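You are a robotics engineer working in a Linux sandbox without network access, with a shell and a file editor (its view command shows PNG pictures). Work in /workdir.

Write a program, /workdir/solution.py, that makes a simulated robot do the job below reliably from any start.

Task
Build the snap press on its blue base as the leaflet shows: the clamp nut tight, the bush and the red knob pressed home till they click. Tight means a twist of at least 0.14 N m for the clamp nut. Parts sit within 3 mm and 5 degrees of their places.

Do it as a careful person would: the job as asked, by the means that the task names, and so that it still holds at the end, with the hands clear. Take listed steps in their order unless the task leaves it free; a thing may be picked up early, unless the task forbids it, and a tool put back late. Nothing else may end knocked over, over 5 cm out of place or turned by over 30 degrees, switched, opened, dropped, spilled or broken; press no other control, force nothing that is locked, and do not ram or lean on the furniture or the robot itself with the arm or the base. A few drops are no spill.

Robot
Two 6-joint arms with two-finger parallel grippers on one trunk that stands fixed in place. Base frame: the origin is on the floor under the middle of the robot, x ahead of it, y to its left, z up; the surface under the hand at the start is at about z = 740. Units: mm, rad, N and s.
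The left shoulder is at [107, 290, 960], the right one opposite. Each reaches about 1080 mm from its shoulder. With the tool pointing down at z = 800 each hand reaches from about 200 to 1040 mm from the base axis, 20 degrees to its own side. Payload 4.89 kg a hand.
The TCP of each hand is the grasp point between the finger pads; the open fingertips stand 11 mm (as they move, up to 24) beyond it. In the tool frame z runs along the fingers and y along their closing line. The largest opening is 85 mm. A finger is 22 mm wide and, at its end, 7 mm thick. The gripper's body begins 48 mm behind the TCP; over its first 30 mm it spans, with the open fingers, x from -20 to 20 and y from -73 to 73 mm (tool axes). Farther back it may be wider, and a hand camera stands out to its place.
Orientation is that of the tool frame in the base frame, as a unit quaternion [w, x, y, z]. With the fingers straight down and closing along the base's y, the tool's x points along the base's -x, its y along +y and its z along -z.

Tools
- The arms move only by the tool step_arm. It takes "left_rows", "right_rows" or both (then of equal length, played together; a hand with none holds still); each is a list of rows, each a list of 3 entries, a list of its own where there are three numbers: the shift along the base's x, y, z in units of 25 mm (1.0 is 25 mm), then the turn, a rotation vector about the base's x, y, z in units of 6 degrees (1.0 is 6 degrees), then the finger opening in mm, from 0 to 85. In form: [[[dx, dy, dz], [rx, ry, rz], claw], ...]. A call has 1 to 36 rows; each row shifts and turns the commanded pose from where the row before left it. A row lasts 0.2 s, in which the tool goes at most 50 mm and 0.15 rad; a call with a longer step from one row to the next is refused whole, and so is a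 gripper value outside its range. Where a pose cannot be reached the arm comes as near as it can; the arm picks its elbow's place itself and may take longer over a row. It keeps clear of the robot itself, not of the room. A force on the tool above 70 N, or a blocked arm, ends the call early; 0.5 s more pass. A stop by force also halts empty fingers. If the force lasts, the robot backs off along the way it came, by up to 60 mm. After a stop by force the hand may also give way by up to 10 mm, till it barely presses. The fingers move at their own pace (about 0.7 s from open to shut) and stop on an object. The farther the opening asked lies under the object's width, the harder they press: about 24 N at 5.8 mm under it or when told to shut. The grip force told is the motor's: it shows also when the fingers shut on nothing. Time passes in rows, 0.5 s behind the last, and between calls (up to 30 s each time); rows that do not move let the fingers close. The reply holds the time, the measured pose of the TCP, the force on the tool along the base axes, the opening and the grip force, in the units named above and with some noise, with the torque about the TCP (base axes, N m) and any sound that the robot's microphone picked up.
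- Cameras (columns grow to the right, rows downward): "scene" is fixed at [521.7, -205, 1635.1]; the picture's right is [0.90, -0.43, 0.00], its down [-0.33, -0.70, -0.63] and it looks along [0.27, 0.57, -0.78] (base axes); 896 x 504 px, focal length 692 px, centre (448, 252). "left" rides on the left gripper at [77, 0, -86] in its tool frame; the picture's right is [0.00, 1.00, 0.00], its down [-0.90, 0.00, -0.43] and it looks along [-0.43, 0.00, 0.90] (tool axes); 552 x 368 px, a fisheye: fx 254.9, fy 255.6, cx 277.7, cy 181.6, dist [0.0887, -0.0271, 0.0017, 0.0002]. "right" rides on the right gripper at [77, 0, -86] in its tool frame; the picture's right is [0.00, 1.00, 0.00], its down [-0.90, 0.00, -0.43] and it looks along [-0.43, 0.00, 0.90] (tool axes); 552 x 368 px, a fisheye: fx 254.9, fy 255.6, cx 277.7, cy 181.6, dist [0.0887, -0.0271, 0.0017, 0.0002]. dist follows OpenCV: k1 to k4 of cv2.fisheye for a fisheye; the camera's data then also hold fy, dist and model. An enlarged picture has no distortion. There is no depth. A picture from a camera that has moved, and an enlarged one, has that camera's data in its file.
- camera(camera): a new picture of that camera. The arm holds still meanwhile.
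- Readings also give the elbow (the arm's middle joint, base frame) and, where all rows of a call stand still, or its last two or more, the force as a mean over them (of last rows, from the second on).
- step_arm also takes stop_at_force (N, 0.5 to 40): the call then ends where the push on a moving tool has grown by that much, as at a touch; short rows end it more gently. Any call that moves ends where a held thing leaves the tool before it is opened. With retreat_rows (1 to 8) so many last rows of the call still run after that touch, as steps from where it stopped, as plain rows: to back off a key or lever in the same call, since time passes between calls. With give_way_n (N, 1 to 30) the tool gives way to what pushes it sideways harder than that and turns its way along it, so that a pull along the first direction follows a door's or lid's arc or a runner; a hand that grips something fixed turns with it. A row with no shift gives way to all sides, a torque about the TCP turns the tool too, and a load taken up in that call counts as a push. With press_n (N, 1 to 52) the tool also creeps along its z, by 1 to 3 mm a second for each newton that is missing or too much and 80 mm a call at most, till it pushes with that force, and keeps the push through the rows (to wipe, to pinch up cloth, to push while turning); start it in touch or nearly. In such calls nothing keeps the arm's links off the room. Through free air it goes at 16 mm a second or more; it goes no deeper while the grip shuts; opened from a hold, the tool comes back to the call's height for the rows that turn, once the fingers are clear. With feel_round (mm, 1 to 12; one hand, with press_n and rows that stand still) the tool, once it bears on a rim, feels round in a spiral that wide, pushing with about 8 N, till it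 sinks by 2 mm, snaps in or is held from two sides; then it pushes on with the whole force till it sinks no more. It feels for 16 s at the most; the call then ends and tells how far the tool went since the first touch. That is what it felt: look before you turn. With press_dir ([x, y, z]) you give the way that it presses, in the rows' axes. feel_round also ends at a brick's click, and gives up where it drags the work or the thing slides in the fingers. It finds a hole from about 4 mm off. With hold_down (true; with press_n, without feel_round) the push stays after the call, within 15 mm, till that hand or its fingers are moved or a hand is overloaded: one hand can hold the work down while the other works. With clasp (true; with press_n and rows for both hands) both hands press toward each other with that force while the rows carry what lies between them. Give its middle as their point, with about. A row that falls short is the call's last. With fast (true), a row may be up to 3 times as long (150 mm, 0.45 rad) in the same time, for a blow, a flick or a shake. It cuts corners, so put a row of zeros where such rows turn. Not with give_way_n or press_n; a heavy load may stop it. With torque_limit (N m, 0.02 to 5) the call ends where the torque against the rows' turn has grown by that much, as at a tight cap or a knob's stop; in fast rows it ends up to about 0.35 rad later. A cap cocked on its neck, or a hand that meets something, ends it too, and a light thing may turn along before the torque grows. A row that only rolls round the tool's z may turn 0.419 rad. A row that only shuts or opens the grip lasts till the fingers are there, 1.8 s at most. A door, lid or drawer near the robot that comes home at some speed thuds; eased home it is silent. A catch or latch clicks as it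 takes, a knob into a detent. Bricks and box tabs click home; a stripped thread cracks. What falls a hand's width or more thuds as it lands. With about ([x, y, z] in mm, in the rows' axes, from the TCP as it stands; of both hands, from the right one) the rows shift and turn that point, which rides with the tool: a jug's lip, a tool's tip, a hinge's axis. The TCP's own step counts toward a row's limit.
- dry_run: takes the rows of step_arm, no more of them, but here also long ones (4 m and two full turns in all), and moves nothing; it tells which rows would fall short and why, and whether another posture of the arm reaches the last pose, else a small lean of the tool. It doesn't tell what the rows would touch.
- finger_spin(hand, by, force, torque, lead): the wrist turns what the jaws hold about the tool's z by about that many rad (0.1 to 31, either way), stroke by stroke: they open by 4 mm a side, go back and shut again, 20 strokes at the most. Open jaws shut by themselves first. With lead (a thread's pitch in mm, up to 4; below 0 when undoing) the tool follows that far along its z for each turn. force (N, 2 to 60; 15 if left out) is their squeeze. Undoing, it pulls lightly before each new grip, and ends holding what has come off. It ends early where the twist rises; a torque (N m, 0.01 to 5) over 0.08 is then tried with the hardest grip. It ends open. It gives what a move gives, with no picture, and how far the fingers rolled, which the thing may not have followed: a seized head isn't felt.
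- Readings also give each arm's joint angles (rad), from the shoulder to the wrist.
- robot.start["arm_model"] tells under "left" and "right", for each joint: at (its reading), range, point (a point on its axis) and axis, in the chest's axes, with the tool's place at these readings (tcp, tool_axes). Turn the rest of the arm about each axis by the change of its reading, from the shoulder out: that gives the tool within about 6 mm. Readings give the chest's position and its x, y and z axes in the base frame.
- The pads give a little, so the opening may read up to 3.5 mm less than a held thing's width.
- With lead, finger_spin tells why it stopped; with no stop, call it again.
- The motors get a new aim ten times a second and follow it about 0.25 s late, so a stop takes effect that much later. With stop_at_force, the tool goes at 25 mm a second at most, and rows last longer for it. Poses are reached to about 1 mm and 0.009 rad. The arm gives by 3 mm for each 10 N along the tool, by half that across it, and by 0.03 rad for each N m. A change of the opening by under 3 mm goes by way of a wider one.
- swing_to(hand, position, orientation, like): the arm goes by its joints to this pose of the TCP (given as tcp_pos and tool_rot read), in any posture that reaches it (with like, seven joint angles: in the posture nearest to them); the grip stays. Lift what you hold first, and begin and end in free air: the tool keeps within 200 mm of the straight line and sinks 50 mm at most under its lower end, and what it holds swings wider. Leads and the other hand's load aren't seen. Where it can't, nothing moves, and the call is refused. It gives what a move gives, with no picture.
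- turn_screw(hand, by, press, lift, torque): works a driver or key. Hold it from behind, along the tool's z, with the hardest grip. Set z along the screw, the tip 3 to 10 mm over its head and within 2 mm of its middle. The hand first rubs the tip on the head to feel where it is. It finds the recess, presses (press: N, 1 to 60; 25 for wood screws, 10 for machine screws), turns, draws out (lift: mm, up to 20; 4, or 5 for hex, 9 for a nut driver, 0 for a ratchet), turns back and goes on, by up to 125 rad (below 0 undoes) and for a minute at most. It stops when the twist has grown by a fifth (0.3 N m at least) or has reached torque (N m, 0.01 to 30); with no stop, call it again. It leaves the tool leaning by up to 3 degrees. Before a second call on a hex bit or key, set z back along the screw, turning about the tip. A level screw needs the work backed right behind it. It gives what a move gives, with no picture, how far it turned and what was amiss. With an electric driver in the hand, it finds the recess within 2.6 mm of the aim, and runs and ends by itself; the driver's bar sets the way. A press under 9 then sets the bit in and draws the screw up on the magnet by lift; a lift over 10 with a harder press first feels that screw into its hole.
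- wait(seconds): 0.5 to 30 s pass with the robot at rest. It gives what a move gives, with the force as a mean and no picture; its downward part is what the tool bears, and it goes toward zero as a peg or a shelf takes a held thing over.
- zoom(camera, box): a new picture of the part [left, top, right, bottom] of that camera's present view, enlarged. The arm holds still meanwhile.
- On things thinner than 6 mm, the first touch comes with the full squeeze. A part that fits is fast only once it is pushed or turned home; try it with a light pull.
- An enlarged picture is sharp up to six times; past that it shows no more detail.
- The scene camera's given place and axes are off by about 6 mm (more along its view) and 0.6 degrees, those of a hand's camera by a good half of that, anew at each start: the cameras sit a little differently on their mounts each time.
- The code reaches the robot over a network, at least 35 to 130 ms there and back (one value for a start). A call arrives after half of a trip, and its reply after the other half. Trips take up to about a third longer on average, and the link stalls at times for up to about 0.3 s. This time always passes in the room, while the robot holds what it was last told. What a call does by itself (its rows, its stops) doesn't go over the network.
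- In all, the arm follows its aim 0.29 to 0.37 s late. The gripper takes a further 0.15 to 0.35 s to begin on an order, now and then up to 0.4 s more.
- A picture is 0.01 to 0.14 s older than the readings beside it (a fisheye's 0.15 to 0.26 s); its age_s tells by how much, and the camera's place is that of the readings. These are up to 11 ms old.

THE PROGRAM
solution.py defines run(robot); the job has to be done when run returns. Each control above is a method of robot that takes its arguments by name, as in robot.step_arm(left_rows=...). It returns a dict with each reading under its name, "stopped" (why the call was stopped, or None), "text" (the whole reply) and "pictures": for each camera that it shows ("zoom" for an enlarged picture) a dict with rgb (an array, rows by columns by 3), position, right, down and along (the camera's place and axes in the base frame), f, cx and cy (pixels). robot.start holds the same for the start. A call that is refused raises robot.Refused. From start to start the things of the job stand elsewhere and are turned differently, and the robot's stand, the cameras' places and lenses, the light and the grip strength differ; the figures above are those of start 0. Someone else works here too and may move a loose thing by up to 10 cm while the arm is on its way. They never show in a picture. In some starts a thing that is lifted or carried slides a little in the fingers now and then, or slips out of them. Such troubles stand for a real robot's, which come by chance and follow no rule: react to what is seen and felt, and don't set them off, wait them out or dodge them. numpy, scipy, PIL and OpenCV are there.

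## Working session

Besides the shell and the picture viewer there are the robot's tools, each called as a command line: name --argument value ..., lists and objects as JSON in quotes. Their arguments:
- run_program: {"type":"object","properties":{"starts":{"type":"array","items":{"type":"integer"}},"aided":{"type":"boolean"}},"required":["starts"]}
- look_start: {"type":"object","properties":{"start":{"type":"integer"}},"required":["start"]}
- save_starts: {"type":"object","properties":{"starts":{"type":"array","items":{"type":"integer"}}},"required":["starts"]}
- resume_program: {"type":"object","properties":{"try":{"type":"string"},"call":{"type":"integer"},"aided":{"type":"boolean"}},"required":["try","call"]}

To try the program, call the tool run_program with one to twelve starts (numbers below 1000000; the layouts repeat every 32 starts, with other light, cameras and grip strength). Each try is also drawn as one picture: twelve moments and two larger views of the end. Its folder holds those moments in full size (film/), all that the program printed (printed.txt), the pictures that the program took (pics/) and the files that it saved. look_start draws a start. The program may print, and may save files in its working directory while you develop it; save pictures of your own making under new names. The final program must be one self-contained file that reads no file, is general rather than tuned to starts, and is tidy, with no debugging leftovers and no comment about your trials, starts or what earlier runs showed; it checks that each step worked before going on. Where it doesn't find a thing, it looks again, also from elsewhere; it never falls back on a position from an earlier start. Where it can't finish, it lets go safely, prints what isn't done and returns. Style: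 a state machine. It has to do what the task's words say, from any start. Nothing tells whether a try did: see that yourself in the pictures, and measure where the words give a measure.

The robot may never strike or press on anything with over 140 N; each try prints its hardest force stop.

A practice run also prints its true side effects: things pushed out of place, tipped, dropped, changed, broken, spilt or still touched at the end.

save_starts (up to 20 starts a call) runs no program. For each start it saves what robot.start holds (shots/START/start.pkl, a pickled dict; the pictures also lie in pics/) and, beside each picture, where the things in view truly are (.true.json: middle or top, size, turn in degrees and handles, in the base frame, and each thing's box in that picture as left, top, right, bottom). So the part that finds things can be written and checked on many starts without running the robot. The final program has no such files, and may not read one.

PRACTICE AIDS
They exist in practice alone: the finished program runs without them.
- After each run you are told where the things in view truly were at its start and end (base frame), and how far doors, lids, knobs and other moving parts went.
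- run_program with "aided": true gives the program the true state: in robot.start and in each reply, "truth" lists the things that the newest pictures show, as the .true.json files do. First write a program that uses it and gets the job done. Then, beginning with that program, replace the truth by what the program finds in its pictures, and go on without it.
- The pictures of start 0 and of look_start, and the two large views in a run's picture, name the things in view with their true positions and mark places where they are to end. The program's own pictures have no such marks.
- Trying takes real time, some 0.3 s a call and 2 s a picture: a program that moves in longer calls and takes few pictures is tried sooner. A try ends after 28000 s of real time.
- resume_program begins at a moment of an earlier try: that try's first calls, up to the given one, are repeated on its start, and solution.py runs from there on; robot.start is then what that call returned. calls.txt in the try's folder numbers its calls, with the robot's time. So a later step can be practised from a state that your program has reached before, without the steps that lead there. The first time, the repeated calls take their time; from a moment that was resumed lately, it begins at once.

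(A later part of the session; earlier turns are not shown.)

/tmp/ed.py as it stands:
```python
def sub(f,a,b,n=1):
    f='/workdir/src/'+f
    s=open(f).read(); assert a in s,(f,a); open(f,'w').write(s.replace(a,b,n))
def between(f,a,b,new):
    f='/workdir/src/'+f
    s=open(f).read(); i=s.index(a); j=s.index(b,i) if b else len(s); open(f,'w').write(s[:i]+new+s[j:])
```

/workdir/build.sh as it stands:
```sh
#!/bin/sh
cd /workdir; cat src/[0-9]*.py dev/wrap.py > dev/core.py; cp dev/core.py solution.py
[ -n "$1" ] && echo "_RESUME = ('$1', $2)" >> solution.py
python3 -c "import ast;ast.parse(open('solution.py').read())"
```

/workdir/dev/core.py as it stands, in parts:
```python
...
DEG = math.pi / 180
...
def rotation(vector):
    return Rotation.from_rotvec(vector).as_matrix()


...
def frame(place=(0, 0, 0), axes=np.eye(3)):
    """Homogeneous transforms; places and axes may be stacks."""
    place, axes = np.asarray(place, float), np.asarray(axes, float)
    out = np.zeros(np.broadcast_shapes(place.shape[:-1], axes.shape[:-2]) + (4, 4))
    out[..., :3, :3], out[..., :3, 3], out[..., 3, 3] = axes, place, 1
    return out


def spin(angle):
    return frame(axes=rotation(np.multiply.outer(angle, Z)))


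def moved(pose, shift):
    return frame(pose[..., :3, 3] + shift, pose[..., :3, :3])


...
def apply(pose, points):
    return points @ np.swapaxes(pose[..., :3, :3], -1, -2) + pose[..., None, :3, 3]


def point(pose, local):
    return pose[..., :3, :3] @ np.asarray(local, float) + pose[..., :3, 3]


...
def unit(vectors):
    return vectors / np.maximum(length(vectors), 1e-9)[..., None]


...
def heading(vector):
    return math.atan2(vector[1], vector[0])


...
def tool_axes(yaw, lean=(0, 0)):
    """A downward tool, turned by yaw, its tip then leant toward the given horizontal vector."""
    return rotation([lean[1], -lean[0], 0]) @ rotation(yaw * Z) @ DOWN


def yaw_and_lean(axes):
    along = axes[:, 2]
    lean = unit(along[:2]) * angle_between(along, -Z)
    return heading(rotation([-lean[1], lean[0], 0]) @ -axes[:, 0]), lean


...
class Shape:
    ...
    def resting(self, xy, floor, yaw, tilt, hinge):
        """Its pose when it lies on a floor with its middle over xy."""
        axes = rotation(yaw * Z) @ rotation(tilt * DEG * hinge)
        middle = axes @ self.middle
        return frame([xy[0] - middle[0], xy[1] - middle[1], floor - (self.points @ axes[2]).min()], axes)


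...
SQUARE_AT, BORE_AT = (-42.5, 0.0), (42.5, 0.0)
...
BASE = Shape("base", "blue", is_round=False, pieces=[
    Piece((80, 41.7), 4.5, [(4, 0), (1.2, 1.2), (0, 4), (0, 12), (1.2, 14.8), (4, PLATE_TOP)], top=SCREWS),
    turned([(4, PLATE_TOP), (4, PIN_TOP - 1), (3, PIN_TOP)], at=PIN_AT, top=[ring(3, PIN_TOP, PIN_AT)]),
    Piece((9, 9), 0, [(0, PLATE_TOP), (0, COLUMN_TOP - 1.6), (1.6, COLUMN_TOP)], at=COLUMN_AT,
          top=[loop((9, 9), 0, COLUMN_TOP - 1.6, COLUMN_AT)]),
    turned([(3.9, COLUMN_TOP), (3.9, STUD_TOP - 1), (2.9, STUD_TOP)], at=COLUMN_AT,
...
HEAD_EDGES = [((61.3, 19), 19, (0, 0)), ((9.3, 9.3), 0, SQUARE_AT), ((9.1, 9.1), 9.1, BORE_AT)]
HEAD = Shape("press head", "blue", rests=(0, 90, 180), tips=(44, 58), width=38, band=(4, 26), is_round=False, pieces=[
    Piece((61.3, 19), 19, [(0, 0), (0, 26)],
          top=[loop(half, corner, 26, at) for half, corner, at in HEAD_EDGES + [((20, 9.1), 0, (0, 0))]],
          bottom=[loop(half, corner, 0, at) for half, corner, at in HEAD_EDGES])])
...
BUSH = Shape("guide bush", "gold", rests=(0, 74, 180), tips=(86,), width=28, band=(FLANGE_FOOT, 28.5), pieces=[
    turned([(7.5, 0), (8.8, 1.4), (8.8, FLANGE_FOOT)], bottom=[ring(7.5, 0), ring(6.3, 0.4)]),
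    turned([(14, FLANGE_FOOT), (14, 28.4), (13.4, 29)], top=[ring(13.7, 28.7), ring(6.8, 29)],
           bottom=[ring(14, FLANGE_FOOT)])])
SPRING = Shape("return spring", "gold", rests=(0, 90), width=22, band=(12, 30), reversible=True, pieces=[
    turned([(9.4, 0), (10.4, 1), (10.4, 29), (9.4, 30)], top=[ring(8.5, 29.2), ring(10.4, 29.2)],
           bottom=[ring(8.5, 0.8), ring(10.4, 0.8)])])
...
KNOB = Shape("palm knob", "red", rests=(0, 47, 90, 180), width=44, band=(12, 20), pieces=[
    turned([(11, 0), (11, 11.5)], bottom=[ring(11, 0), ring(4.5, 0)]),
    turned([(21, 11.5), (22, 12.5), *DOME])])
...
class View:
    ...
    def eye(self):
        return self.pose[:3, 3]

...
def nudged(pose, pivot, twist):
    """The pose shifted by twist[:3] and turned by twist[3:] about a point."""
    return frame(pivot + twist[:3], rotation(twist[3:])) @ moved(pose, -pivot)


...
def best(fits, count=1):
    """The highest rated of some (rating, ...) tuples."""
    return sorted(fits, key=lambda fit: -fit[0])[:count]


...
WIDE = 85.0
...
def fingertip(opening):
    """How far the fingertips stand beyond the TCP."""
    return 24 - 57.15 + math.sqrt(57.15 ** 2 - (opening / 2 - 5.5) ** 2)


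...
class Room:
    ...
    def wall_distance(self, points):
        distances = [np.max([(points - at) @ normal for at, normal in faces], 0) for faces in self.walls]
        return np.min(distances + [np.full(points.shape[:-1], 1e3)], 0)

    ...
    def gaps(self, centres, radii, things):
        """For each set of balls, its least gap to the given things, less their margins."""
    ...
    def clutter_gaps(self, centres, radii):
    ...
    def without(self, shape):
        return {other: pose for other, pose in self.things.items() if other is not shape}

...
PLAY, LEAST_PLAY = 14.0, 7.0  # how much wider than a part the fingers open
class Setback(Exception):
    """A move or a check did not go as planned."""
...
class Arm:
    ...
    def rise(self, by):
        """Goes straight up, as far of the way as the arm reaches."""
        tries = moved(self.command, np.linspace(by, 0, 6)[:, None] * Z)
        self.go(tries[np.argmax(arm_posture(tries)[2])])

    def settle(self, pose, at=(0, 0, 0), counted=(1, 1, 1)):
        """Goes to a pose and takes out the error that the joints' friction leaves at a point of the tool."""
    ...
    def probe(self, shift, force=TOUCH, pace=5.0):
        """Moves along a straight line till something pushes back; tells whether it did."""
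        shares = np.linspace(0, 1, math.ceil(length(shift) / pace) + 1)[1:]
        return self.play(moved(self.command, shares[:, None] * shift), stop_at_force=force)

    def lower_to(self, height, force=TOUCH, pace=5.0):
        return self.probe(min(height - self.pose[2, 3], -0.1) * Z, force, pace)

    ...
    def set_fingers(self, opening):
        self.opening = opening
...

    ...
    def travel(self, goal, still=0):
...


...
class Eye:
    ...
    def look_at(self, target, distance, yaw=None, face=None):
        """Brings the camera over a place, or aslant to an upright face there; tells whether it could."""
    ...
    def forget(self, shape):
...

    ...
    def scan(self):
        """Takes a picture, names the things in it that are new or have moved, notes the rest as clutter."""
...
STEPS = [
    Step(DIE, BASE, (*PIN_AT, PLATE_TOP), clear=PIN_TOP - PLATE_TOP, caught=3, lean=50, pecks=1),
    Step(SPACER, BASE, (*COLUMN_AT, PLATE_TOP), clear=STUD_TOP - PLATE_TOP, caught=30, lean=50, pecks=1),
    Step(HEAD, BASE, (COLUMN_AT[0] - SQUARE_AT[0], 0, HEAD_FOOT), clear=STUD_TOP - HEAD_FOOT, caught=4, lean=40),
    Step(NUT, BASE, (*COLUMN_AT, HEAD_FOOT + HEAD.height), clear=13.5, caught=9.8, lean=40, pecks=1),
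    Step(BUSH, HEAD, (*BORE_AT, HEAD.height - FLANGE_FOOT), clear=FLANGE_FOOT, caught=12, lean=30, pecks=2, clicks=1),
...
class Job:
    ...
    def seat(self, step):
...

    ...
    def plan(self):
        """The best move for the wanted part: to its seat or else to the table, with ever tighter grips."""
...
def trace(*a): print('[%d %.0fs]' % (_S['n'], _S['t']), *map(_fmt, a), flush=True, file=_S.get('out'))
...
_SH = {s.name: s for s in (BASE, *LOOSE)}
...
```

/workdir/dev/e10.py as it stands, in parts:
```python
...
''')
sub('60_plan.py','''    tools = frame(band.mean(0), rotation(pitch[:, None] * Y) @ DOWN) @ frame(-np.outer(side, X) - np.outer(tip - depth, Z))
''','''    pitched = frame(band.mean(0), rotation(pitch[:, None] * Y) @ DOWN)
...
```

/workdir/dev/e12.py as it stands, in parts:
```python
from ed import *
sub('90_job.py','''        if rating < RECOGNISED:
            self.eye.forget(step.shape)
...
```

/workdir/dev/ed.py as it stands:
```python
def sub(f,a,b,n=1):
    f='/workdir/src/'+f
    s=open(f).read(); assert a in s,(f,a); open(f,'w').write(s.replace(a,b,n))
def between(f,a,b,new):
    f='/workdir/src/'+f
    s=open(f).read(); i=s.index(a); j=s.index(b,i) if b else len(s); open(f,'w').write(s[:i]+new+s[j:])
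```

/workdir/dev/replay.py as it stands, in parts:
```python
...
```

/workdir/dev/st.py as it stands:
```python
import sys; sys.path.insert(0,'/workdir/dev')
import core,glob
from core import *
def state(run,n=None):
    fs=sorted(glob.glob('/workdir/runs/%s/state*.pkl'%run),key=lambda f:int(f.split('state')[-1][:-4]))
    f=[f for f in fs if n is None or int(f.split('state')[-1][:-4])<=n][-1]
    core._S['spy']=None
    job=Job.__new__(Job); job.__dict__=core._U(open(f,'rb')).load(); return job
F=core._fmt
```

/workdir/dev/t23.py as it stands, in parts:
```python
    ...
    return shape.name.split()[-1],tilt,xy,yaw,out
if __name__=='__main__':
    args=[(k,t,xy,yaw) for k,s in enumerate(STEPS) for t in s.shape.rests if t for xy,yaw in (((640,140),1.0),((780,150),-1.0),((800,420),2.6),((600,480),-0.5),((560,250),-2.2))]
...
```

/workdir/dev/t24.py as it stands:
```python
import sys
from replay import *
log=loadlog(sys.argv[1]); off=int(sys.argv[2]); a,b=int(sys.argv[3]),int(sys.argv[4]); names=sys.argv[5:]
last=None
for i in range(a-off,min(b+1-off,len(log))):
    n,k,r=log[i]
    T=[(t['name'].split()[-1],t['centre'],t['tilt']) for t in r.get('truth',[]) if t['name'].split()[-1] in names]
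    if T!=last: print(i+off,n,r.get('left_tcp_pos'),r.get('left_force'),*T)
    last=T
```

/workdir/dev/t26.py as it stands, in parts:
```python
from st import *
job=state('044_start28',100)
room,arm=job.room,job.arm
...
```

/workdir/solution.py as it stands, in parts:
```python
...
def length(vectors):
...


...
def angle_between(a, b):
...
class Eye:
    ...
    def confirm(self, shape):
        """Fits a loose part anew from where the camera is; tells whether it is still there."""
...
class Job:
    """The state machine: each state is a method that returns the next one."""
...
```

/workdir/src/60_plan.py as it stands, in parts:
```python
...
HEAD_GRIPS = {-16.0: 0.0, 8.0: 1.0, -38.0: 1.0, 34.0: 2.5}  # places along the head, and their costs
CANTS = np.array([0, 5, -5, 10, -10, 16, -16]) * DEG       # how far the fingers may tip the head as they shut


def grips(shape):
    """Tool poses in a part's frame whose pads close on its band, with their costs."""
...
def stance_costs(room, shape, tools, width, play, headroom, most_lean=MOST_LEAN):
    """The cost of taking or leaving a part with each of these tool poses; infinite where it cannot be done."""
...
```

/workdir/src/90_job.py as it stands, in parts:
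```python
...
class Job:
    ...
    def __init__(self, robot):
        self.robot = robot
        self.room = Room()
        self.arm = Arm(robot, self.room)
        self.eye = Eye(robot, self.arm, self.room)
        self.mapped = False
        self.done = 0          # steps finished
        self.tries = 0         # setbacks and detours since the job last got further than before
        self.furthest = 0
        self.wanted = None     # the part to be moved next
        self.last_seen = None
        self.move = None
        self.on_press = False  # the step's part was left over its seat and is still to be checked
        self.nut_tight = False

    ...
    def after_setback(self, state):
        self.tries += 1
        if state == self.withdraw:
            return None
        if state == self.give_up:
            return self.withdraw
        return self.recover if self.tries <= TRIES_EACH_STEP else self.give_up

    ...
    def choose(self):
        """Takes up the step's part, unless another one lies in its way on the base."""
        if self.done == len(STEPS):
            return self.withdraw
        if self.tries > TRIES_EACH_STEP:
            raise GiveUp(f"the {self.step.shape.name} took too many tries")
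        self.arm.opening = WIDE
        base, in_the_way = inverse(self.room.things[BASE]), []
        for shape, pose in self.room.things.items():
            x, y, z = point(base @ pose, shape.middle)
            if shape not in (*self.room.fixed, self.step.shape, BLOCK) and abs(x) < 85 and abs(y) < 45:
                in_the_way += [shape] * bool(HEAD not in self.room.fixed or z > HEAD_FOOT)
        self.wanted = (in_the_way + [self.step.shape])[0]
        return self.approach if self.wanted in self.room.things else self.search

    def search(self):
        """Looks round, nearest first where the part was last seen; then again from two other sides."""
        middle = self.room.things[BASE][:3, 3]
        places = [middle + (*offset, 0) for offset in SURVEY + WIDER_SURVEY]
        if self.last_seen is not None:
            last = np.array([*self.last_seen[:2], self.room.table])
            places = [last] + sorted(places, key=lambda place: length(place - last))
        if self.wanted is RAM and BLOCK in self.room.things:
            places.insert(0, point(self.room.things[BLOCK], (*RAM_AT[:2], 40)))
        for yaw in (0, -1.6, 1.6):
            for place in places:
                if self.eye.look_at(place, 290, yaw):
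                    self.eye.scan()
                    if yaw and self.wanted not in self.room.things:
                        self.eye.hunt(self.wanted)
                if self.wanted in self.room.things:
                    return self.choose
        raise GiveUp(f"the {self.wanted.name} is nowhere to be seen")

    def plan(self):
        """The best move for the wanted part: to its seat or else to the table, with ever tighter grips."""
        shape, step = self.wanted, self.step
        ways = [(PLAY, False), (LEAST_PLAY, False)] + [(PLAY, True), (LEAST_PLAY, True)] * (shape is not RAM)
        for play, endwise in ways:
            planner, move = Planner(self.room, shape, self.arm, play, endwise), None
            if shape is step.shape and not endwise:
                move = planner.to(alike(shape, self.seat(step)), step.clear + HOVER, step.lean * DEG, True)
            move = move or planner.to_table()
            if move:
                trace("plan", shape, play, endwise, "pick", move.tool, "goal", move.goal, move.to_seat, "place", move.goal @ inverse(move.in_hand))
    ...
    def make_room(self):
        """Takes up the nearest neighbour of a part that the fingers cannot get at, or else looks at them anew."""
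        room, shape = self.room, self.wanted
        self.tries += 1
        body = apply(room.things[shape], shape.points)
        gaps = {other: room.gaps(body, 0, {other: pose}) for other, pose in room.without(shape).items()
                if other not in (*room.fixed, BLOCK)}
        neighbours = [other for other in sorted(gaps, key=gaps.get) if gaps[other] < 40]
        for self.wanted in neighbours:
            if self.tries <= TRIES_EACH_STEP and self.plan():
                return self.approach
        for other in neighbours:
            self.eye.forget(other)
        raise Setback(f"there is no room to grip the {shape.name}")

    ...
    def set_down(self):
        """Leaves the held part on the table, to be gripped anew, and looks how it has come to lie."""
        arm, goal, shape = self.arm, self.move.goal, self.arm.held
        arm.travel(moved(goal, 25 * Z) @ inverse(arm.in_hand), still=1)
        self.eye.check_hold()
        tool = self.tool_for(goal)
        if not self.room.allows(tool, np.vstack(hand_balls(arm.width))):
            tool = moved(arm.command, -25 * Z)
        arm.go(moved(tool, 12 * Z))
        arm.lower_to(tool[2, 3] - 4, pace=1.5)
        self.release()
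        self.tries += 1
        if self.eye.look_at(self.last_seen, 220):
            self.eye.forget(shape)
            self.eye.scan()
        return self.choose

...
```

View /workdir/runs/043_start28/pics/128_left.png

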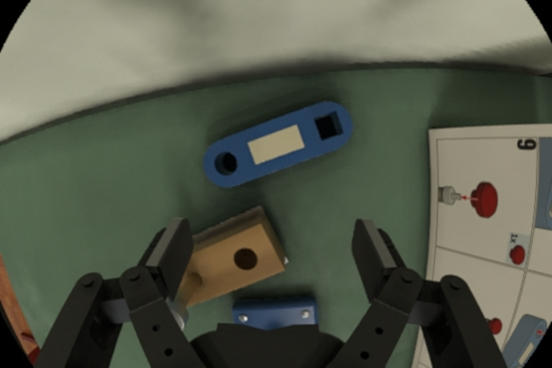

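```bash
cd /workdir && ls shots | head -40 | tr '\n' ' '; cat > dev/t27.py <<'E'
from st import *
import multiprocessing as mp
job=state('044_start28',100)
def f(a):
    name,x,y,yaw=a
    room,arm=job.room,job.arm
    shape=core._SH[name]
    keep={BASE:room.things[BASE]}
    room.things=keep; room.clutter=np.zeros((0,2))
    pose=shape.resting((x,y),room.table,yaw*DEG,0,Y)
    body=apply(pose,shape.points)
    if room.wall_distance(body).min()<2 or room.gaps(body,0,keep)<0: return ' '
    room.things[shape]=pose
    job.wanted=shape; job.done=[s.shape for s in STEPS].index(shape)
    if shape in (BUSH,SPRING,KNOB):
        for s in STEPS[:job.done]:
            room.things[s.shape]=job.seat(s)
    m=job.plan()
    return '#' if m is None else '.' if m.to_seat else 't'
if __name__=='__main__':
    print(mp.cpu_count())
    with mp.Pool() as p:
        for yaw in (0,15,30,60,90,120,150,165):
            xs=range(460,830,40); print('head yaw',yaw)
            for y in range(620,459,-20):
                print(y,''.join(p.map(f,[('press head',x,y,yaw) for x in xs])),flush=True)
E
cd dev && time timeout 550 python3 t27.py | pr -4 -t -w 100
```

```text
0 1 10 11 12 13 14 15 2 3 4 5 6 7 8 9 2			 [0 0s] plan press head 1 [0 0s] plan press head 1 620
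head yaw 0		 [0 0s] plan press head 1 [0 0s] plan press head 1 600
620 ########		 [0 0s] plan press head 1 [0 0s] plan press head 1 [0 0s] plan press head 1
600 ########		 [0 0s] plan press head 1 600 tt.ttttt		   [0 0s] plan press head 1
[0 0s] plan press head 1 [0 0s] plan press head 1 [0 0s] plan press head 1 [0 0s] plan press head 1
[0 0s] plan press head 1 [0 0s] plan press head 1 [0 0s] plan press head 1 [0 0s] plan press head 1
[0 0s] plan press head 1 580 ttttttt#		  [0 0s] plan press head 1 [0 0s] plan press head 1
580 ttt#####		 [0 0s] plan press head 1 [0 0s] plan press head 1 [0 0s] plan press head 1
[0 0s] plan press head 1 [0 0s] plan press head 1 [0 0s] plan press head 1 [0 0s] plan press head 1
[0 0s] plan press head 1 [0 0s] plan press head 1 [0 0s] plan press head 1 [0 0s] plan press head 1
[0 0s] plan press head 1 [0 0s] plan press head 1 [0 0s] plan press head 1 [0 0s] plan press head 1
[0 0s] plan press head 1 [0 0s] plan press head 1 [0 0s] plan press head 1 580 .........
560 tttt####		 [0 0s] plan press head 1 580 .......t		   [0 0s] plan press head 1
[0 0s] plan press head 1 [0 0s] plan press head 1 [0 0s] plan press head 1 [0 0s] plan press head 1
[0 0s] plan press head 1 [0 0s] plan press head 1 [0 0s] plan press head 1 [0 0s] plan press head 1
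[0 0s] plan press head 1 560 t..ttttt		  [0 0s] plan press head 1 [0 0s] plan press head 1
[0 0s] plan press head 1 [0 0s] plan press head 1 [0 0s] plan press head 1 [0 0s] plan press head 1
[0 0s] plan press head 1 [0 0s] plan press head 1 [0 0s] plan press head 1 [0 0s] plan press head 1
[0 0s] plan press head 1 [0 0s] plan press head 1 [0 0s] plan press head 1 [0 0s] plan press head 1
[0 0s] plan press head 1 [0 0s] plan press head 1 [0 0s] plan press head 1 [0 0s] plan press head 1
[0 0s] plan press head 1 [0 0s] plan press head 1 [0 0s] plan press head 1 [0 0s] plan press head 1
540 ..tttttt		 [0 0s] plan press head 1 560 ........		   560 .........
[0 0s] plan press head 1 [0 0s] plan press head 1 [0 0s] plan press head 1 [0 0s] plan press head 1
[0 0s] plan press head 1 [0 0s] plan press head 1 [0 0s] plan press head 1 [0 0s] plan press head 1
[0 0s] plan press head 1 540 ....t.tt		  [0 0s] plan press head 1 [0 0s] plan press head 1
[0 0s] plan press head 1 [0 0s] plan press head 1 [0 0s] plan press head 1 [0 0s] plan press head 1
[0 0s] plan press head 1 [0 0s] plan press head 1 [0 0s] plan press head 1 [0 0s] plan press head 1
[0 0s] plan press head 1 [0 0s] plan press head 1 [0 0s] plan press head 1 [0 0s] plan press head 1
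[0 0s] plan press head 1 [0 0s] plan press head 1 [0 0s] plan press head 1 [0 0s] plan press head 1
[0 0s] plan press head 1 [0 0s] plan press head 1 [0 0s] plan press head 1 [0 0s] plan press head 1
520 ...ttttt		 [0 0s] plan press head 1 540 ........		   [0 0s] plan press head 1
[0 0s] plan press head 1 [0 0s] plan press head 1 [0 0s] plan press head 1 540 .........
[0 0s] plan press head 1 [0 0s] plan press head 1 [0 0s] plan press head 1 [0 0s] plan press head 1
[0 0s] plan press head 1 520 ........		  [0 0s] plan press head 1 [0 0s] plan press head 1
[0 0s] plan press head 1 [0 0s] plan press head 1 [0 0s] plan press head 1 [0 0s] plan press head 1
[0 0s] plan press head 1 [0 0s] plan press head 1 [0 0s] plan press head 1 [0 0s] plan press head 1
[0 0s] plan press head 1 [0 0s] plan press head 1 [0 0s] plan press head 1 [0 0s] plan press head 1
[0 0s] plan press head 1 [0 0s] plan press head 1 [0 0s] plan press head 1 [0 0s] plan press head 1
[0 0s] plan press head 1 [0 0s] plan press head 1 [0 0s] plan press head 1 [0 0s] plan press head 1
500 ....tttt		 [0 0s] plan press head 1 520 ........		   [0 0s] plan press head 1
[0 0s] plan press head 1 [0 0s] plan press head 1 [0 0s] plan press head 1 [0 0s] plan press head 1
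[0 0s] plan press head 1 [0 0s] plan press head 1 [0 0s] plan press head 1 520 .........
[0 0s] plan press head 1 500 ........		  [0 0s] plan press head 1 [0 0s] plan press head 1
[0 0s] plan press head 1 [0 0s] plan press head 1 [0 0s] plan press head 1 [0 0s] plan press head 1
[0 0s] plan press head 1 [0 0s] plan press head 1 [0 0s] plan press head 1 [0 0s] plan press head 1
[0 0s] plan press head 1 [0 0s] plan press head 1 [0 0s] plan press head 1 [0 0s] plan press head 1
[0 0s] plan press head 1 [0 0s] plan press head 1 [0 0s] plan press head 1 [0 0s] plan press head 1
[0 0s] plan press head 1 [0 0s] plan press head 1 [0 0s] plan press head 1 [0 0s] plan press head 1
480 .......t		 [0 0s] plan press head 1 500 ........		   [0 0s] plan press head 1
[0 0s] plan press head 1 [0 0s] plan press head 1 [0 0s] plan press head 1 [0 0s] plan press head 1
[0 0s] plan press head 1 [0 0s] plan press head 1 [0 0s] plan press head 1 [0 0s] plan press head 1
[0 0s] plan press head 1 480 ........		  [0 0s] plan press head 1 500 .........
[0 0s] plan press head 1 [0 0s] plan press head 1 [0 0s] plan press head 1 [0 0s] plan press head 1
[0 0s] plan press head 1 [0 0s] plan press head 1 [0 0s] plan press head 1 [0 0s] plan press head 1
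[0 0s] plan press head 1 [0 0s] plan press head 1 [0 0s] plan press head 1 [0 0s] plan press head 1
[0 0s] plan press head 1 [0 0s] plan press head 1 [0 0s] plan press head 1 [0 0s] plan press head 1
[0 0s] plan press head 1 [0 0s] plan press head 1 [0 0s] plan press head 1 [0 0s] plan press head 1
460 ........		 [0 0s] plan press head 1 480 ........		   [0 0s] plan press head 1
head yaw 15		 460 ......		  [0 0s] plan press head 1 480 .....   .
620			 head yaw 30		  [0 0s] plan press head 1 [0 0s] plan press head 1
[0 0s] plan press head 1 620			  [0 0s] plan press head 1 [0 0s] plan press head 1
[0 0s] plan press head 1 [0 0s] plan press head 1 [0 0s] plan press head 1 [0 0s] plan press head 1
[0 0s] plan press head 1 [0 0s] plan press head 1 [0 0s] plan press head 1 [0 0s] plan press head 1
[0 0s] plan press head 1 [0 0s] plan press head 1 [0 0s] plan press head 1 [0 0s] plan press head 1
600 tttt####		 [0 0s] plan press head 1 460 ......		   [0 0s] plan press head 1
[0 0s] plan press head 1 [0 0s] plan press head 1 head yaw 60		   460 .....   .
head yaw 90		 460 ....   ..		  [0 0s] plan press head 1 480 ........
620			 head yaw 120		  460 ....   ..		   [0 0s] plan press head 1
600			 620			  head yaw 150		   [0 0s] plan press head 1
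[0 0s] plan press head 1 600			  620			   [0 0s] plan press head 1
[0 0s] plan press head 1 [0 0s] plan press head 1 [0 0s] plan press head 1 [0 0s] plan press head 1
[0 0s] plan press head 1 [0 0s] plan press head 1 [0 0s] plan press head 1 [0 0s] plan press head 1
[0 0s] plan press head 1 [0 0s] plan press head 1 [0 0s] plan press head 1 [0 0s] plan press head 1
[0 0s] plan press head 1 [0 0s] plan press head 1 [0 0s] plan press head 1 460 ....  ..
[0 0s] plan press head 1 [0 0s] plan press head 1 [0 0s] plan press head 1 head yaw 165
[0 0s] plan press head 1 [0 0s] plan press head 1 [0 0s] plan press head 1 620
[0 0s] plan press head 1 [0 0s] plan press head 1 [0 0s] plan press head 1 600 ########
[0 0s] plan press head 1 [0 0s] plan press head 1 600 ttttttt#		   [0 0s] plan press head 1
580 .........		 [0 0s] plan press head 1 [0 0s] plan press head 1 580 t#######
[0 0s] plan press head 1 580 .........		  [0 0s] plan press head 1 [0 0s] plan press head 1
[0 0s] plan press head 1 [0 0s] plan press head 1 [0 0s] plan press head 1 [0 0s] plan press head 1
[0 0s] plan press head 1 [0 0s] plan press head 1 [0 0s] plan press head 1 [0 0s] plan press head 1
[0 0s] plan press head 1 [0 0s] plan press head 1 [0 0s] plan press head 1 [0 0s] plan press head 1
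[0 0s] plan press head 1 [0 0s] plan press head 1 [0 0s] plan press head 1 [0 0s] plan press head 1
[0 0s] plan press head 1 [0 0s] plan press head 1 [0 0s] plan press head 1 [0 0s] plan press head 1
[0 0s] plan press head 1 [0 0s] plan press head 1 [0 0s] plan press head 1 [0 0s] plan press head 1
[0 0s] plan press head 1 [0 0s] plan press head 1 580 tttttttt		   [0 0s] plan press head 1
[0 0s] plan press head 1 [0 0s] plan press head 1 [0 0s] plan press head 1 560 tttttttt
560 .........		 [0 0s] plan press head 1 [0 0s] plan press head 1 [0 0s] plan press head 1
[0 0s] plan press head 1 560 .........		  [0 0s] plan press head 1 [0 0s] plan press head 1
[0 0s] plan press head 1 [0 0s] plan press head 1 [0 0s] plan press head 1 [0 0s] plan press head 1
[0 0s] plan press head 1 [0 0s] plan press head 1 [0 0s] plan press head 1 [0 0s] plan press head 1
[0 0s] plan press head 1 [0 0s] plan press head 1 [0 0s] plan press head 1 [0 0s] plan press head 1
[0 0s] plan press head 1 [0 0s] plan press head 1 [0 0s] plan press head 1 [0 0s] plan press head 1
[0 0s] plan press head 1 [0 0s] plan press head 1 [0 0s] plan press head 1 [0 0s] plan press head 1
[0 0s] plan press head 1 [0 0s] plan press head 1 560 .....ttt		   [0 0s] plan press head 1
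[0 0s] plan press head 1 [0 0s] plan press head 1 [0 0s] plan press head 1 540 tttttttt
[0 0s] plan press head 1 [0 0s] plan press head 1 [0 0s] plan press head 1 [0 0s] plan press head 1
540 .........		 [0 0s] plan press head 1 [0 0s] plan press head 1 [0 0s] plan press head 1
[0 0s] plan press head 1 540 .........		  [0 0s] plan press head 1 [0 0s] plan press head 1
[0 0s] plan press head 1 [0 0s] plan press head 1 [0 0s] plan press head 1 [0 0s] plan press head 1
[0 0s] plan press head 1 [0 0s] plan press head 1 [0 0s] plan press head 1 [0 0s] plan press head 1
[0 0s] plan press head 1 [0 0s] plan press head 1 [0 0s] plan press head 1 [0 0s] plan press head 1
[0 0s] plan press head 1 [0 0s] plan press head 1 [0 0s] plan press head 1 [0 0s] plan press head 1
[0 0s] plan press head 1 [0 0s] plan press head 1 540 ........		   [0 0s] plan press head 1
[0 0s] plan press head 1 [0 0s] plan press head 1 [0 0s] plan press head 1 520 .ttttttt
[0 0s] plan press head 1 [0 0s] plan press head 1 [0 0s] plan press head 1 [0 0s] plan press head 1
[0 0s] plan press head 1 [0 0s] plan press head 1 [0 0s] plan press head 1 [0 0s] plan press head 1
520 .........		 [0 0s] plan press head 1 [0 0s] plan press head 1 [0 0s] plan press head 1
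[0 0s] plan press head 1 520 .........		  [0 0s] plan press head 1 [0 0s] plan press head 1
[0 0s] plan press head 1 [0 0s] plan press head 1 [0 0s] plan press head 1 [0 0s] plan press head 1
[0 0s] plan press head 1 [0 0s] plan press head 1 [0 0s] plan press head 1 [0 0s] plan press head 1
[0 0s] plan press head 1 [0 0s] plan press head 1 [0 0s] plan press head 1 [0 0s] plan press head 1
[0 0s] plan press head 1 [0 0s] plan press head 1 520 ........		   [0 0s] plan press head 1
[0 0s] plan press head 1 [0 0s] plan press head 1 [0 0s] plan press head 1 500 .......t
[0 0s] plan press head 1 [0 0s] plan press head 1 [0 0s] plan press head 1 [0 0s] plan press head 1
[0 0s] plan press head 1 [0 0s] plan press head 1 [0 0s] plan press head 1 [0 0s] plan press head 1
[0 0s] plan press head 1 [0 0s] plan press head 1 [0 0s] plan press head 1 [0 0s] plan press head 1
500 .........		 [0 0s] plan press head 1 [0 0s] plan press head 1 [0 0s] plan press head 1
[0 0s] plan press head 1 500 .........		  [0 0s] plan press head 1 [0 0s] plan press head 1
[0 0s] plan press head 1 [0 0s] plan press head 1 [0 0s] plan press head 1 [0 0s] plan press head 1
[0 0s] plan press head 1 [0 0s] plan press head 1 [0 0s] plan press head 1 [0 0s] plan press head 1
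[0 0s] plan press head 1 [0 0s] plan press head 1 500 ........		   [0 0s] plan press head 1
[0 0s] plan press head 1 [0 0s] plan press head 1 [0 0s] plan press head 1 480 ........
[0 0s] plan press head 1 [0 0s] plan press head 1 [0 0s] plan press head 1 [0 0s] plan press head 1
480 ....   ..		 [0 0s] plan press head 1 [0 0s] plan press head 1 [0 0s] plan press head 1
[0 0s] plan press head 1 480 ....   ..		  [0 0s] plan press head 1 [0 0s] plan press head 1
[0 0s] plan press head 1 [0 0s] plan press head 1 [0 0s] plan press head 1 [0 0s] plan press head 1
[0 0s] plan press head 1 [0 0s] plan press head 1 [0 0s] plan press head 1 [0 0s] plan press head 1
[0 0s] plan press head 1 [0 0s] plan press head 1 [0 0s] plan press head 1 [0 0s] plan press head 1
[0 0s] plan press head 1 [0 0s] plan press head 1 [0 0s] plan press head 1 460 ....  ..
[0 0s] plan press head 1 [0 0s] plan press head 1
real	2m0.050s
user	3m13.002s
sys	0m20.727s
```

```bash
cd /workdir && cp -r src src_043 && cat > /tmp/e.py <<'E'
import sys; sys.path.insert(0,'/workdir/dev')
from ed import *
sub('60_plan.py','''# how far the fingers may tip the head as they shut
''','''# how far the fingers may tip the head as they shut
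HOOK_DEPTH, HOOK_STEP = 4.5, 10.0
TRAIL = 72.0  # how far behind the hole by which it is drawn the head pivots on the table
''')
s=open('/workdir/src/60_plan.py').read().rstrip('\n')
s+='''


def hooks(place):
    """Tool poses with which a corner of the shut fingertips dips into a hole at a place."""
    axes = np.array([tool_axes(way + flip, lean * DEG * np.array([math.cos(way), math.sin(way)]))
                     for way in circle(18) for flip in (0, math.pi) for lean in (38, 46, 54)])
    corners = fingertip(0) * axes[:, :, 2] - 11 * np.sign(axes[:, 2, :1]) * axes[:, :, 0]
    return frame(place - HOOK_DEPTH * Z - corners, axes)


def trailing(pose, hole, way):
    """The head's poses, step by step, as it is drawn along a way by one of its holes."""
    for _ in range(16):
        ahead = TRAIL * unit(pose[:3, 0] * hole[0])
        turn = heading(ahead + HOOK_STEP * way) - heading(ahead)
        pose = nudged(pose, point(pose, hole), np.r_[HOOK_STEP * way, turn * Z])
        yield pose


def plan_draw(room):
    """How to draw the head, as it lies flat, to where it can be gripped: tool pose, shift and end pose; or None."""
    start, others, draws = room.things[HEAD], room.without(HEAD), []
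    if abs(start[2, 2]) < 0.98:
        return None
    takes = np.concatenate([grips(HEAD)[0] @ spin(turn) for turn in (0, math.pi)])

    def clearance(pose):
        body = apply(pose, HEAD.points)
        return min(room.gaps(body, 0, others), room.clutter_gaps(body, 0))

    for at in (SQUARE_AT, BORE_AT):
        hole = np.array([*at, HEAD.height * (start[2, 2] > 0)])
        tools = hooks(point(start, hole))
        hooking = stance_costs(room, HEAD, tools, 0, 0, 45)
        tools, hooking = tools[np.isfinite(hooking)], hooking[np.isfinite(hooking)]
        for way in rotation(np.outer(np.arange(-100, 101, 20) * DEG, Z)) @ unit(start[:3, 0] * hole[0]):
            costs = hooking
            for count, pose in enumerate(trailing(start, hole, way), 1):
                shift = count * HOOK_STEP * way
                costs = np.maximum(costs, stance_costs(room, HEAD, moved(tools, shift), 0, 0, 45))
                if not np.isfinite(costs).any() or clearance(pose) < min(clearance(start) - 1, 3):
                    break
                if count % 4 == 0:
                    taking = stance_costs(room, HEAD, pose @ takes, HEAD.width, PLAY, 45).min()
                    draws.append((-costs.min() - taking - 0.1 * count, tools[costs.argmin()], shift, pose))
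    return next((draw[1:] for draw in best(draws) if np.isfinite(draw[0])), None)


'''
open('/workdir/src/60_plan.py','w').write(s)
sub('90_job.py','''                return self.approach
        for other in neighbours:
            self.eye.forget(other)
        raise Setback(f"there is no room to grip the {shape.name}")
''','''                return self.approach
        self.wanted = shape
        self.draw = plan_draw(room) if shape is HEAD else None
        if self.draw:
            return self.draw_out
        for other in neighbours:
            self.eye.forget(other)
        raise Setback(f"there is no room to grip the {shape.name}")

    def draw_out(self):
        """Hooks the shut fingertips into one of the head's holes, and draws it into the open."""
        arm, (tool, shift, end) = self.arm, self.draw
        trace("draw", tool, shift, end)
        arm.set_fingers(0)
        arm.travel(moved(tool, 30 * Z))
        arm.settle(moved(tool, (HOOK_DEPTH + 6) * Z))
        if arm.lower_to(tool[2, 3], pace=2) and arm.pose[2, 3] > tool[2, 3] + HOOK_DEPTH / 2:
            raise Setback("the fingertips missed the hole in the press head")
        arm.probe(shift, force=10)
        self.room.things[HEAD], self.last_seen = end, point(end, HEAD.middle)
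        arm.rise(45)
        arm.opening = WIDE
        return self.look_again

    def look_again(self):
        """Looks how the part that was left on the table has come to lie."""
        if self.eye.look_at(self.last_seen, 220):
            self.eye.forget(self.wanted)
            self.eye.scan()
        return self.choose
''')
sub('90_job.py','''        """Takes up the nearest neighbour of a part that the fingers cannot get at, or else looks at them anew."""''','''        """Moves a neighbour of a part that the fingers cannot get at, or draws the part out, or else looks anew."""''')
sub('90_job.py','''        self.move = None
''','''        self.move = self.draw = None
''')
sub('90_job.py','''        self.tries += 1
        if self.eye.look_at(self.last_seen, 220):
            self.eye.forget(shape)
            self.eye.scan()
        return self.choose
''','''        self.tries += 1
        return self.look_again
''')
sub('90_job.py','''        """Leaves the held part on the table, to be gripped anew, and looks how it has come to lie."""
        arm, goal, shape = self.arm, self.move.goal, self.arm.held
''','''        """Leaves the held part on the table, to be gripped anew."""
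        arm, goal = self.arm, self.move.goal
''')
E
python3 /tmp/e.py && tail -c 300 src_043/60_plan.py | cat -A | tail -5; head -3 src/90_job.py; ./build.sh && cat > dev/t28.py <<'E'
from st import *
import time
core.trace=lambda *a:None
job=state('044_start28',100); room=job.room
t=time.time(); d=plan_draw(room); print(time.time()-t); print(F(d[0]),d[1],F(d[2]), yaw_and_lean(d[0][:3,:3]))
room.things[HEAD]=d[2]; job.wanted=HEAD; m=job.plan(); print(F(m.tool),m.to_seat)
E
cd dev && python3 t28.py
```

```text
        """A move to a free spot, on which the part ends as nearly upright as can be, or None."""$
        moves = (self.to(poses, 30, MOST_LEAN, False) for poses in self.table_poses())$
        return next(filter(None, moves), None)$
$
$
# --------------------------------------------------------------------------- the job

NUT_PITCH, NUT_SNUG, NUT_TIGHT = 1.25, 0.2, 0.3  # mm, N m, N m
3.4187049865722656
<735.0 587.5 787.4 t142.0 y-120> [  5.26 -79.83  -0.05] <711.9 541.5 740.4 t0.0 y138> (1.0471975511965974, array([0.33, 0.57]))
<743.6 512.5 768.9 t160.0 y138> True
```

```bash
cd /workdir && ls runs/044_start28/*.pkl | tr '\n' ' '; sed -n 98,102p runs/044_start28/calls.txt; ./build.sh 044_start28 100
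```

```text
runs/044_start28/log.pkl runs/044_start28/state100.pkl runs/044_start28/state105.pkl runs/044_start28/state110.pkl runs/044_start28/state115.pkl runs/044_start28/state120.pkl runs/044_start28/state125.pkl runs/044_start28/state130.pkl runs/044_start28/state135.pkl runs/044_start28/state140.pkl runs/044_start28/state41.pkl runs/044_start28/state70.pkl 98 191.5 s zoom
99 196.2 s step_arm
100 196.3 s zoom
101 205.1 s step_arm
102 205.2 s zoom
```

resume_program --try "044_start28" --call 100 --aided true

```text
start 28: the program ran to its end; ended at 798 s after 206 calls; force stops 0; side effects: none; picture: runs/045_start28/film.png
truly, at the start (base frame, mm): lower die middle [595.0, 353.0, 748.0], turned -61.0 degrees; column spacer middle [732.0, 166.0, 763.0], turned -48.0 degrees; press head middle [698.0, 583.0, 753.0], turned 14.0 degrees; return spring middle [598.0, 163.0, 755.0], turned 2.0 degrees; press ram middle [616.0, 479.0, 795.0], turned -71.0 degrees; clamp nut middle [655.0, 220.0, 748.0], turned -104.0 degrees; guide bush middle [788.0, 289.0, 754.0], turned 159.0 degrees; palm knob middle [557.0, 261.0, 755.0], turned -35.0 degrees; form slice middle [568.0, -3.0, 750.0], turned -97.0 degrees; form neck middle [622.0, 82.0, 759.0], turned -90.0 degrees; ram block middle [639.0, 487.0, 757.0], turned 19.0 degrees; form slice middle [567.0, -123.0, 750.0], turned -91.0 degrees; form slice middle [672.0, -3.0, 750.0], turned -90.0 degrees; form slice middle [678.0, -123.0, 750.0], turned -84.0 degrees; neck disc middle [732.0, 82.0, 744.0], turned -90.0 degrees
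truly, at the end (base frame, mm): lower die middle [677.0, 397.0, 764.0], turned -76.0 degrees; column spacer middle [678.0, 312.0, 779.0], turned 27.0 degrees; press head middle [677.0, 355.0, 814.0], turned -90.0 degrees; return spring middle [678.0, 399.0, 851.0], turned 91.0 degrees; press ram middle [677.0, 398.0, 839.0], turned -25.0 degrees; clamp nut middle [677.0, 312.0, 836.0], turned -118.0 degrees; guide bush middle [677.0, 397.0, 821.0], turned -171.0 degrees; palm knob middle [677.0, 399.0, 891.0], turned 25.0 degrees; form neck middle [622.0, 82.0, 759.0], turned -90.0 degrees; ram block middle [639.0, 487.0, 757.0], turned 19.0 degrees; column collar middle [557.0, -218.0, 745.0], turned -90.0 degrees; form slice middle [568.0, -3.0, 750.0], turned -97.0 degrees; neck disc middle [732.0, 82.0, 744.0], turned -90.0 degrees; form slice middle [567.0, -123.0, 750.0], turned -91.0 degrees
the press is built
real 431 cpu 91
```

```bash
cd /workdir; sed -n 1,26p runs/045_start28/trace.txt | cut -c1-230; cd dev; python3 t24.py 045_start28 100 100 125 head | cut -c1-200
```

```text
[100 0s] == choose column spacer
[100 0s] == approach press head
[102 204s] confirm press head <697.7 582.7 740.4 t0.0 y-166> 0.83 [ 1.04  0.24 -0.02]
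[103 204s] == make_room press head
[103 204s] == draw_out press head
[103 204s] draw <736.1 587.6 787.4 t142.0 y-120> [  5.08 -79.84  -0.03] <712.9 541.7 740.4 t0.0 y137>
[113 235s] == look_again press head
[116 241s] identify blue [706.95 543.22 752.52] 4112.73 press head <708.0 541.4 740.5 t0.0 y149> 0.81
[116 241s] == choose press head
[116 241s] == approach press head
[116 241s] plan press head 14.00 False pick <746.6 517.9 767.9 t150.0 y149> goal <676.9 354.7 802.5 t0.0 y90> True place <677.0 309.5 830.0 t150.0 y90>
[118 247s] confirm press head <708.0 541.5 740.4 t0.0 y149> 0.84 [ 0.07  0.03 -0.09]
[119 247s] plan press head 14.00 False pick <746.6 518.0 767.8 t150.0 y149> goal <676.9 354.7 802.5 t0.0 y90> True place <677.0 309.5 830.0 t150.0 y90>
[119 247s] == pick press head
[133 267s] == fit press head
[135 272s] in hand press head <674.6 354.0 865.6 t0.3 y90> 0.78 level/closing/up [-0.    0.08 -0.98] swing 0.00 [0.78 0.78 0.73 0.72 0.73 0.67 0.67 0.66]
[139 281s] lowered -0.61 [-0.04  0.08  0.  ]
[141 284s] == check press head
[145 292s] measure press head <676.8 354.4 801.2 t1.2 y90> 0.76 off [-0.09 -0.27 -1.33]
[145 292s] == accept press head
[145 292s] == choose press head
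[145 292s] == approach clamp nut
[145 292s] plan clamp nut 14.00 False pick <655.0 221.3 767.9 t180.0 y-165> goal <677.0 312.2 828.5 t0.0 y0> True place <677.0 312.2 855.8 t180.0 y-180>
[147 301s] confirm clamp nut <654.5 220.8 740.6 t0.0 y0> 0.75 [-0.46 -0.51  0.03]
[148 301s] plan clamp nut 14.00 False pick <654.5 220.8 767.9 t180.0 y-165> goal <677.0 312.2 828.5 t0.0 y0> True place <677.0 312.2 855.8 t180.0 y-180>
[148 301s] == pick clamp nut
100 start [673.8, 290.6, 891.6] [0.0, 0.8, -0.4] ('head', [698.0, 583.0, 753.0], 0)
112 step_arm [740.5, 506.7, 787.9] [-0.1, 2.0, 0.9] ('head', [708.0, 541.0, 753.0], 0)
```

```bash
cd /workdir && sed -i 's/^TRAIL = 72.0/TRAIL = 92.0/' src/60_plan.py && ./build.sh && cat > dev/t27.py <<'E'
from st import *
import multiprocessing as mp
core.trace=lambda *a:None
job=state('044_start28',100)
base0=job.room.things[BASE].copy(); walls0=job.room.walls
def f(a):
    name,x,y,yaw=a
    room,arm=job.room,job.arm
    shape=core._SH[name]
    room.things={BASE:base0}; room.clutter=np.zeros((0,2)); room.fixed={BASE}
    job.wanted=shape; job.done=[s.shape for s in STEPS].index(shape)
    for s in STEPS[:job.done]:
        room.things[s.shape]=job.seat(s); room.fixed.add(s.shape)
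    pose=shape.resting((x,y),room.table,yaw*DEG,0,Y)
    body=apply(pose,shape.points)
    if room.wall_distance(body).min()<2 or room.gaps(body,0,room.things)<0: return ' '
    room.things[shape]=pose
    m=job.plan()
    if m is None and shape is HEAD and plan_draw(room): return 'd'
    return '#' if m is None else '.' if m.to_seat else 't'
if __name__=='__main__':
    xs=range(460,830,40)
    with mp.Pool() as p:
        print('head yaws 0 10 20 150 160 170')
        for y in range(620,539,-20):
            print(y,' | '.join(''.join(p.map(f,[('press head',x,y,yaw) for x in xs])) for yaw in (0,10,20,150,160,170)),flush=True)
        names=['lower die','column spacer','clamp nut','guide bush','return spring','palm knob']; print(names)
        for y in (630,620,605,590,560,520):
            print(y,' | '.join(''.join(p.map(f,[(n,x,y,0) for x in xs])) for n in names),flush=True)
E
cd dev && time timeout 560 python3 t27.py
```

```text
head yaws 0 10 20 150 160 170
620 dddddddd   |            |            |            |            |           
600 dddddddd   | ttdddddd   | ttttttdd   | tttttttd   | dddddddd   | dddddddd  
580 tttddddd   | tttttddd   | .ttttttt   | tttttttt   | ttttttdd   | ttdddddd  
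560 ttttdddd   | t.tttttt   | ....tttt   | .....ttt   | tttttttt   | tttddddd  
540 ..tttttt   | ....tttt   | ........   | ........   | tttttttt   | tttttttt  
['lower die', 'column spacer', 'clamp nut', 'guide bush', 'return spring', 'palm knob']
630 .........  |            |            |            | .........  |           
620 .........  | .........  | .........  | .tttttttt# | .........  | ......... 
605 .........  | .........  | .........  | ...tttttt# | .........  | ......... 
590 .........  | .........  | .........  | ........tt | .........  | ......... 
560 .........  | .........  | .........  | .........t | .........  | ......... 
520 .........  | .........  | .........  | .......... | .........  | ......... 
real	8m32.935s
user	13m36.803s
sys	1m11.247s
```

```bash
cd /workdir; grep -n "TRAIL =" src/60_plan.py; ls runs | tail -5; ls runs | sed 's/.*start//' | sort -n | uniq | tr '\n' ' '
```

```text
7:TRAIL = 92.0  # how far behind the hole by which it is drawn the head pivots on the table
043_start29
043_start30
043_start31
044_start28
045_start28
0 1 2 3 4 5 6 7 8 9 10 11 12 13 14 15 16 17 18 19 20 21 22 23 24 25 26 27 28 29 30 31 32 33 34 35 36 37 38 39 40 41 42 43 44 45 46 47 48 49 50 51 52 53 64 65 66 67 68 69 70 71 72 73 74 75 76 77 78 79 80 81 82 83 84 85 96 97 98 99 100 101 102 103 104 105 106 107 108 109 110 111 112 113 114 
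```

```bash
cd /workdir && ./build.sh 044_start28 100 && cat >> solution.py <<'E'
_cases=[(54,SQUARE_AT),(46,BORE_AT),(54,BORE_AT),(38,BORE_AT),(46,SQUARE_AT),(38,SQUARE_AT)]
_hooks=hooks
def approach(self):
    global hooks
    if not _cases: return None
    lean,at=_cases.pop(0)
    self.last_seen=point(self.room.things[HEAD],HEAD.middle)
    self.eye.look_at(self.last_seen,200); self.eye.confirm(HEAD)
    def hooks(place):
        t=_hooks(place)
        t=t[np.abs(angle_between(t[:,:3,2],-Z)/DEG-lean)<1]
        right=length((place-point(self.room.things[HEAD],(*at,0)))[:2])<5
        return t if right else moved(t,-100*Z)
    self.draw=plan_draw(self.room)
    trace('case',lean,at,bool(self.draw))
    return self.draw_out if self.draw else self.choose
Job.approach=approach
E
```

```text
(no output)
```

resume_program --try "044_start28" --call 100 --aided true

```text
start 28: the program ran to its end; ended at 263 s after 38 calls; force stops 0; side effects: none; picture: runs/046_start28/film.png
truly, at the start (base frame, mm): lower die middle [595.0, 353.0, 748.0], turned -61.0 degrees; column spacer middle [732.0, 166.0, 763.0], turned -48.0 degrees; press head middle [698.0, 583.0, 753.0], turned 14.0 degrees; return spring middle [598.0, 163.0, 755.0], turned 2.0 degrees; press ram middle [616.0, 479.0, 795.0], turned -71.0 degrees; clamp nut middle [655.0, 220.0, 748.0], turned -104.0 degrees; guide bush middle [788.0, 289.0, 754.0], turned 159.0 degrees; palm knob middle [557.0, 261.0, 755.0], turned -35.0 degrees; form slice middle [568.0, -3.0, 750.0], turned -97.0 degrees; form neck middle [622.0, 82.0, 759.0], turned -90.0 degrees; ram block middle [639.0, 487.0, 757.0], turned 19.0 degrees; form slice middle [567.0, -123.0, 750.0], turned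 -91.0 degrees; form slice middle [672.0, -3.0, 750.0], turned -90.0 degrees; form slice middle [678.0, -123.0, 750.0], turned -84.0 degrees; neck disc middle [732.0, 82.0, 744.0], turned -90.0 degrees
truly, at the end (base frame, mm): lower die middle [677.0, 397.0, 764.0], turned -76.0 degrees; column spacer middle [678.0, 312.0, 779.0], turned 27.0 degrees; press head middle [732.0, 533.0, 753.0], turned -37.0 degrees; return spring middle [598.0, 163.0, 755.0], turned 2.0 degrees; press ram middle [616.0, 479.0, 795.0], turned -71.0 degrees; clamp nut middle [655.0, 220.0, 748.0], turned -104.0 degrees; guide bush middle [788.0, 289.0, 754.0], turned 159.0 degrees; palm knob middle [557.0, 261.0, 755.0], turned -35.0 degrees; ram block middle [639.0, 487.0, 757.0], turned 19.0 degrees; snap press leaflet middle [929.0, 372.0, 873.0], turned -91.0 degrees; column collar middle [557.0, -218.0, 745.0], turned -90.0 degrees; neck disc middle [732.0, 82.0, 744.0], turned -90.0 degrees; form neck middle [622.0, 82.0, 759.0], turned -90.0 degrees; form slice middle [567.0, -123.0, 750.0], turned -91.0 degrees
not done: the press head
not done: the clamp nut
not done: the guide bush
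not done: the return spring
not done: the press ram
not done: the palm knob
real 68 cpu 16
```

```bash
cd /workdir && grep -v "== " runs/046_start28/trace.txt | cut -c1-200 | head -40
```

```text
[102 200s] confirm press head <697.6 582.6 740.4 t0.0 y-166> 0.83 [ 0.85  0.14 -0.06]
[102 200s] case 54 (-42.5, 0.0) False
[104 203s] confirm press head <697.6 582.7 740.3 t0.0 y-166> 0.83 [ 0.03  0.11 -0.05]
[104 203s] case 46 (42.5, 0.0) False
[106 206s] confirm press head <697.9 582.8 740.3 t0.0 y-166> 0.82 [ 0.32  0.03 -0.02]
[106 206s] case 54 (42.5, 0.0) False
[108 208s] confirm press head <697.7 582.6 740.3 t0.0 y-166> 0.83 [-0.21 -0.15 -0.01]
[108 208s] case 38 (42.5, 0.0) False
[110 212s] confirm press head <697.7 582.7 740.3 t0.0 y-166> 0.84 [-0.    0.04  0.  ]
[110 212s] case 46 (-42.5, 0.0) True
[110 212s] draw <743.7 584.5 786.2 t134.0 y120> [  48.13 -109.92    0.05] <754.4 509.9 740.3 t0.0 y140>
[119 230s]     step_arm [765.1, 533.3, 786.0] F [-0.1, 0.0, 0.2] gap 0.00 ['stopped in row 13 (left hand): TOUCH']
[123 235s] identify blue [717.41 556.2  752.52] 4378.04 press head <719.4 553.9 740.4 t0.0 y163> 0.80
[125 240s] confirm press head <719.5 554.1 740.4 t0.0 y163> 0.85 [ 0.07  0.18 -0.02]
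[125 240s] case 38 (-42.5, 0.0) True
[125 240s] draw <764.7 537.8 787.4 t142.0 y140> [  9.01 -38.97   0.  ] <734.6 527.3 740.4 t0.0 y145>
[138 263s] identify blue [731.92 534.76 752.52] 4085.85 press head <732.0 533.3 740.4 t0.0 y144> 0.82
[138 263s] TRUTH [('die', [677.0, 397.0, 764.0], 0), ('spacer', [678.0, 312.0, 779.0], 0), ('head', [732.0, 533.0, 753.0], 0), ('spring', [598.0, 163.0, 755.0], 0), ('ram', [616.0, 479.0, 795.0], 0), 
```

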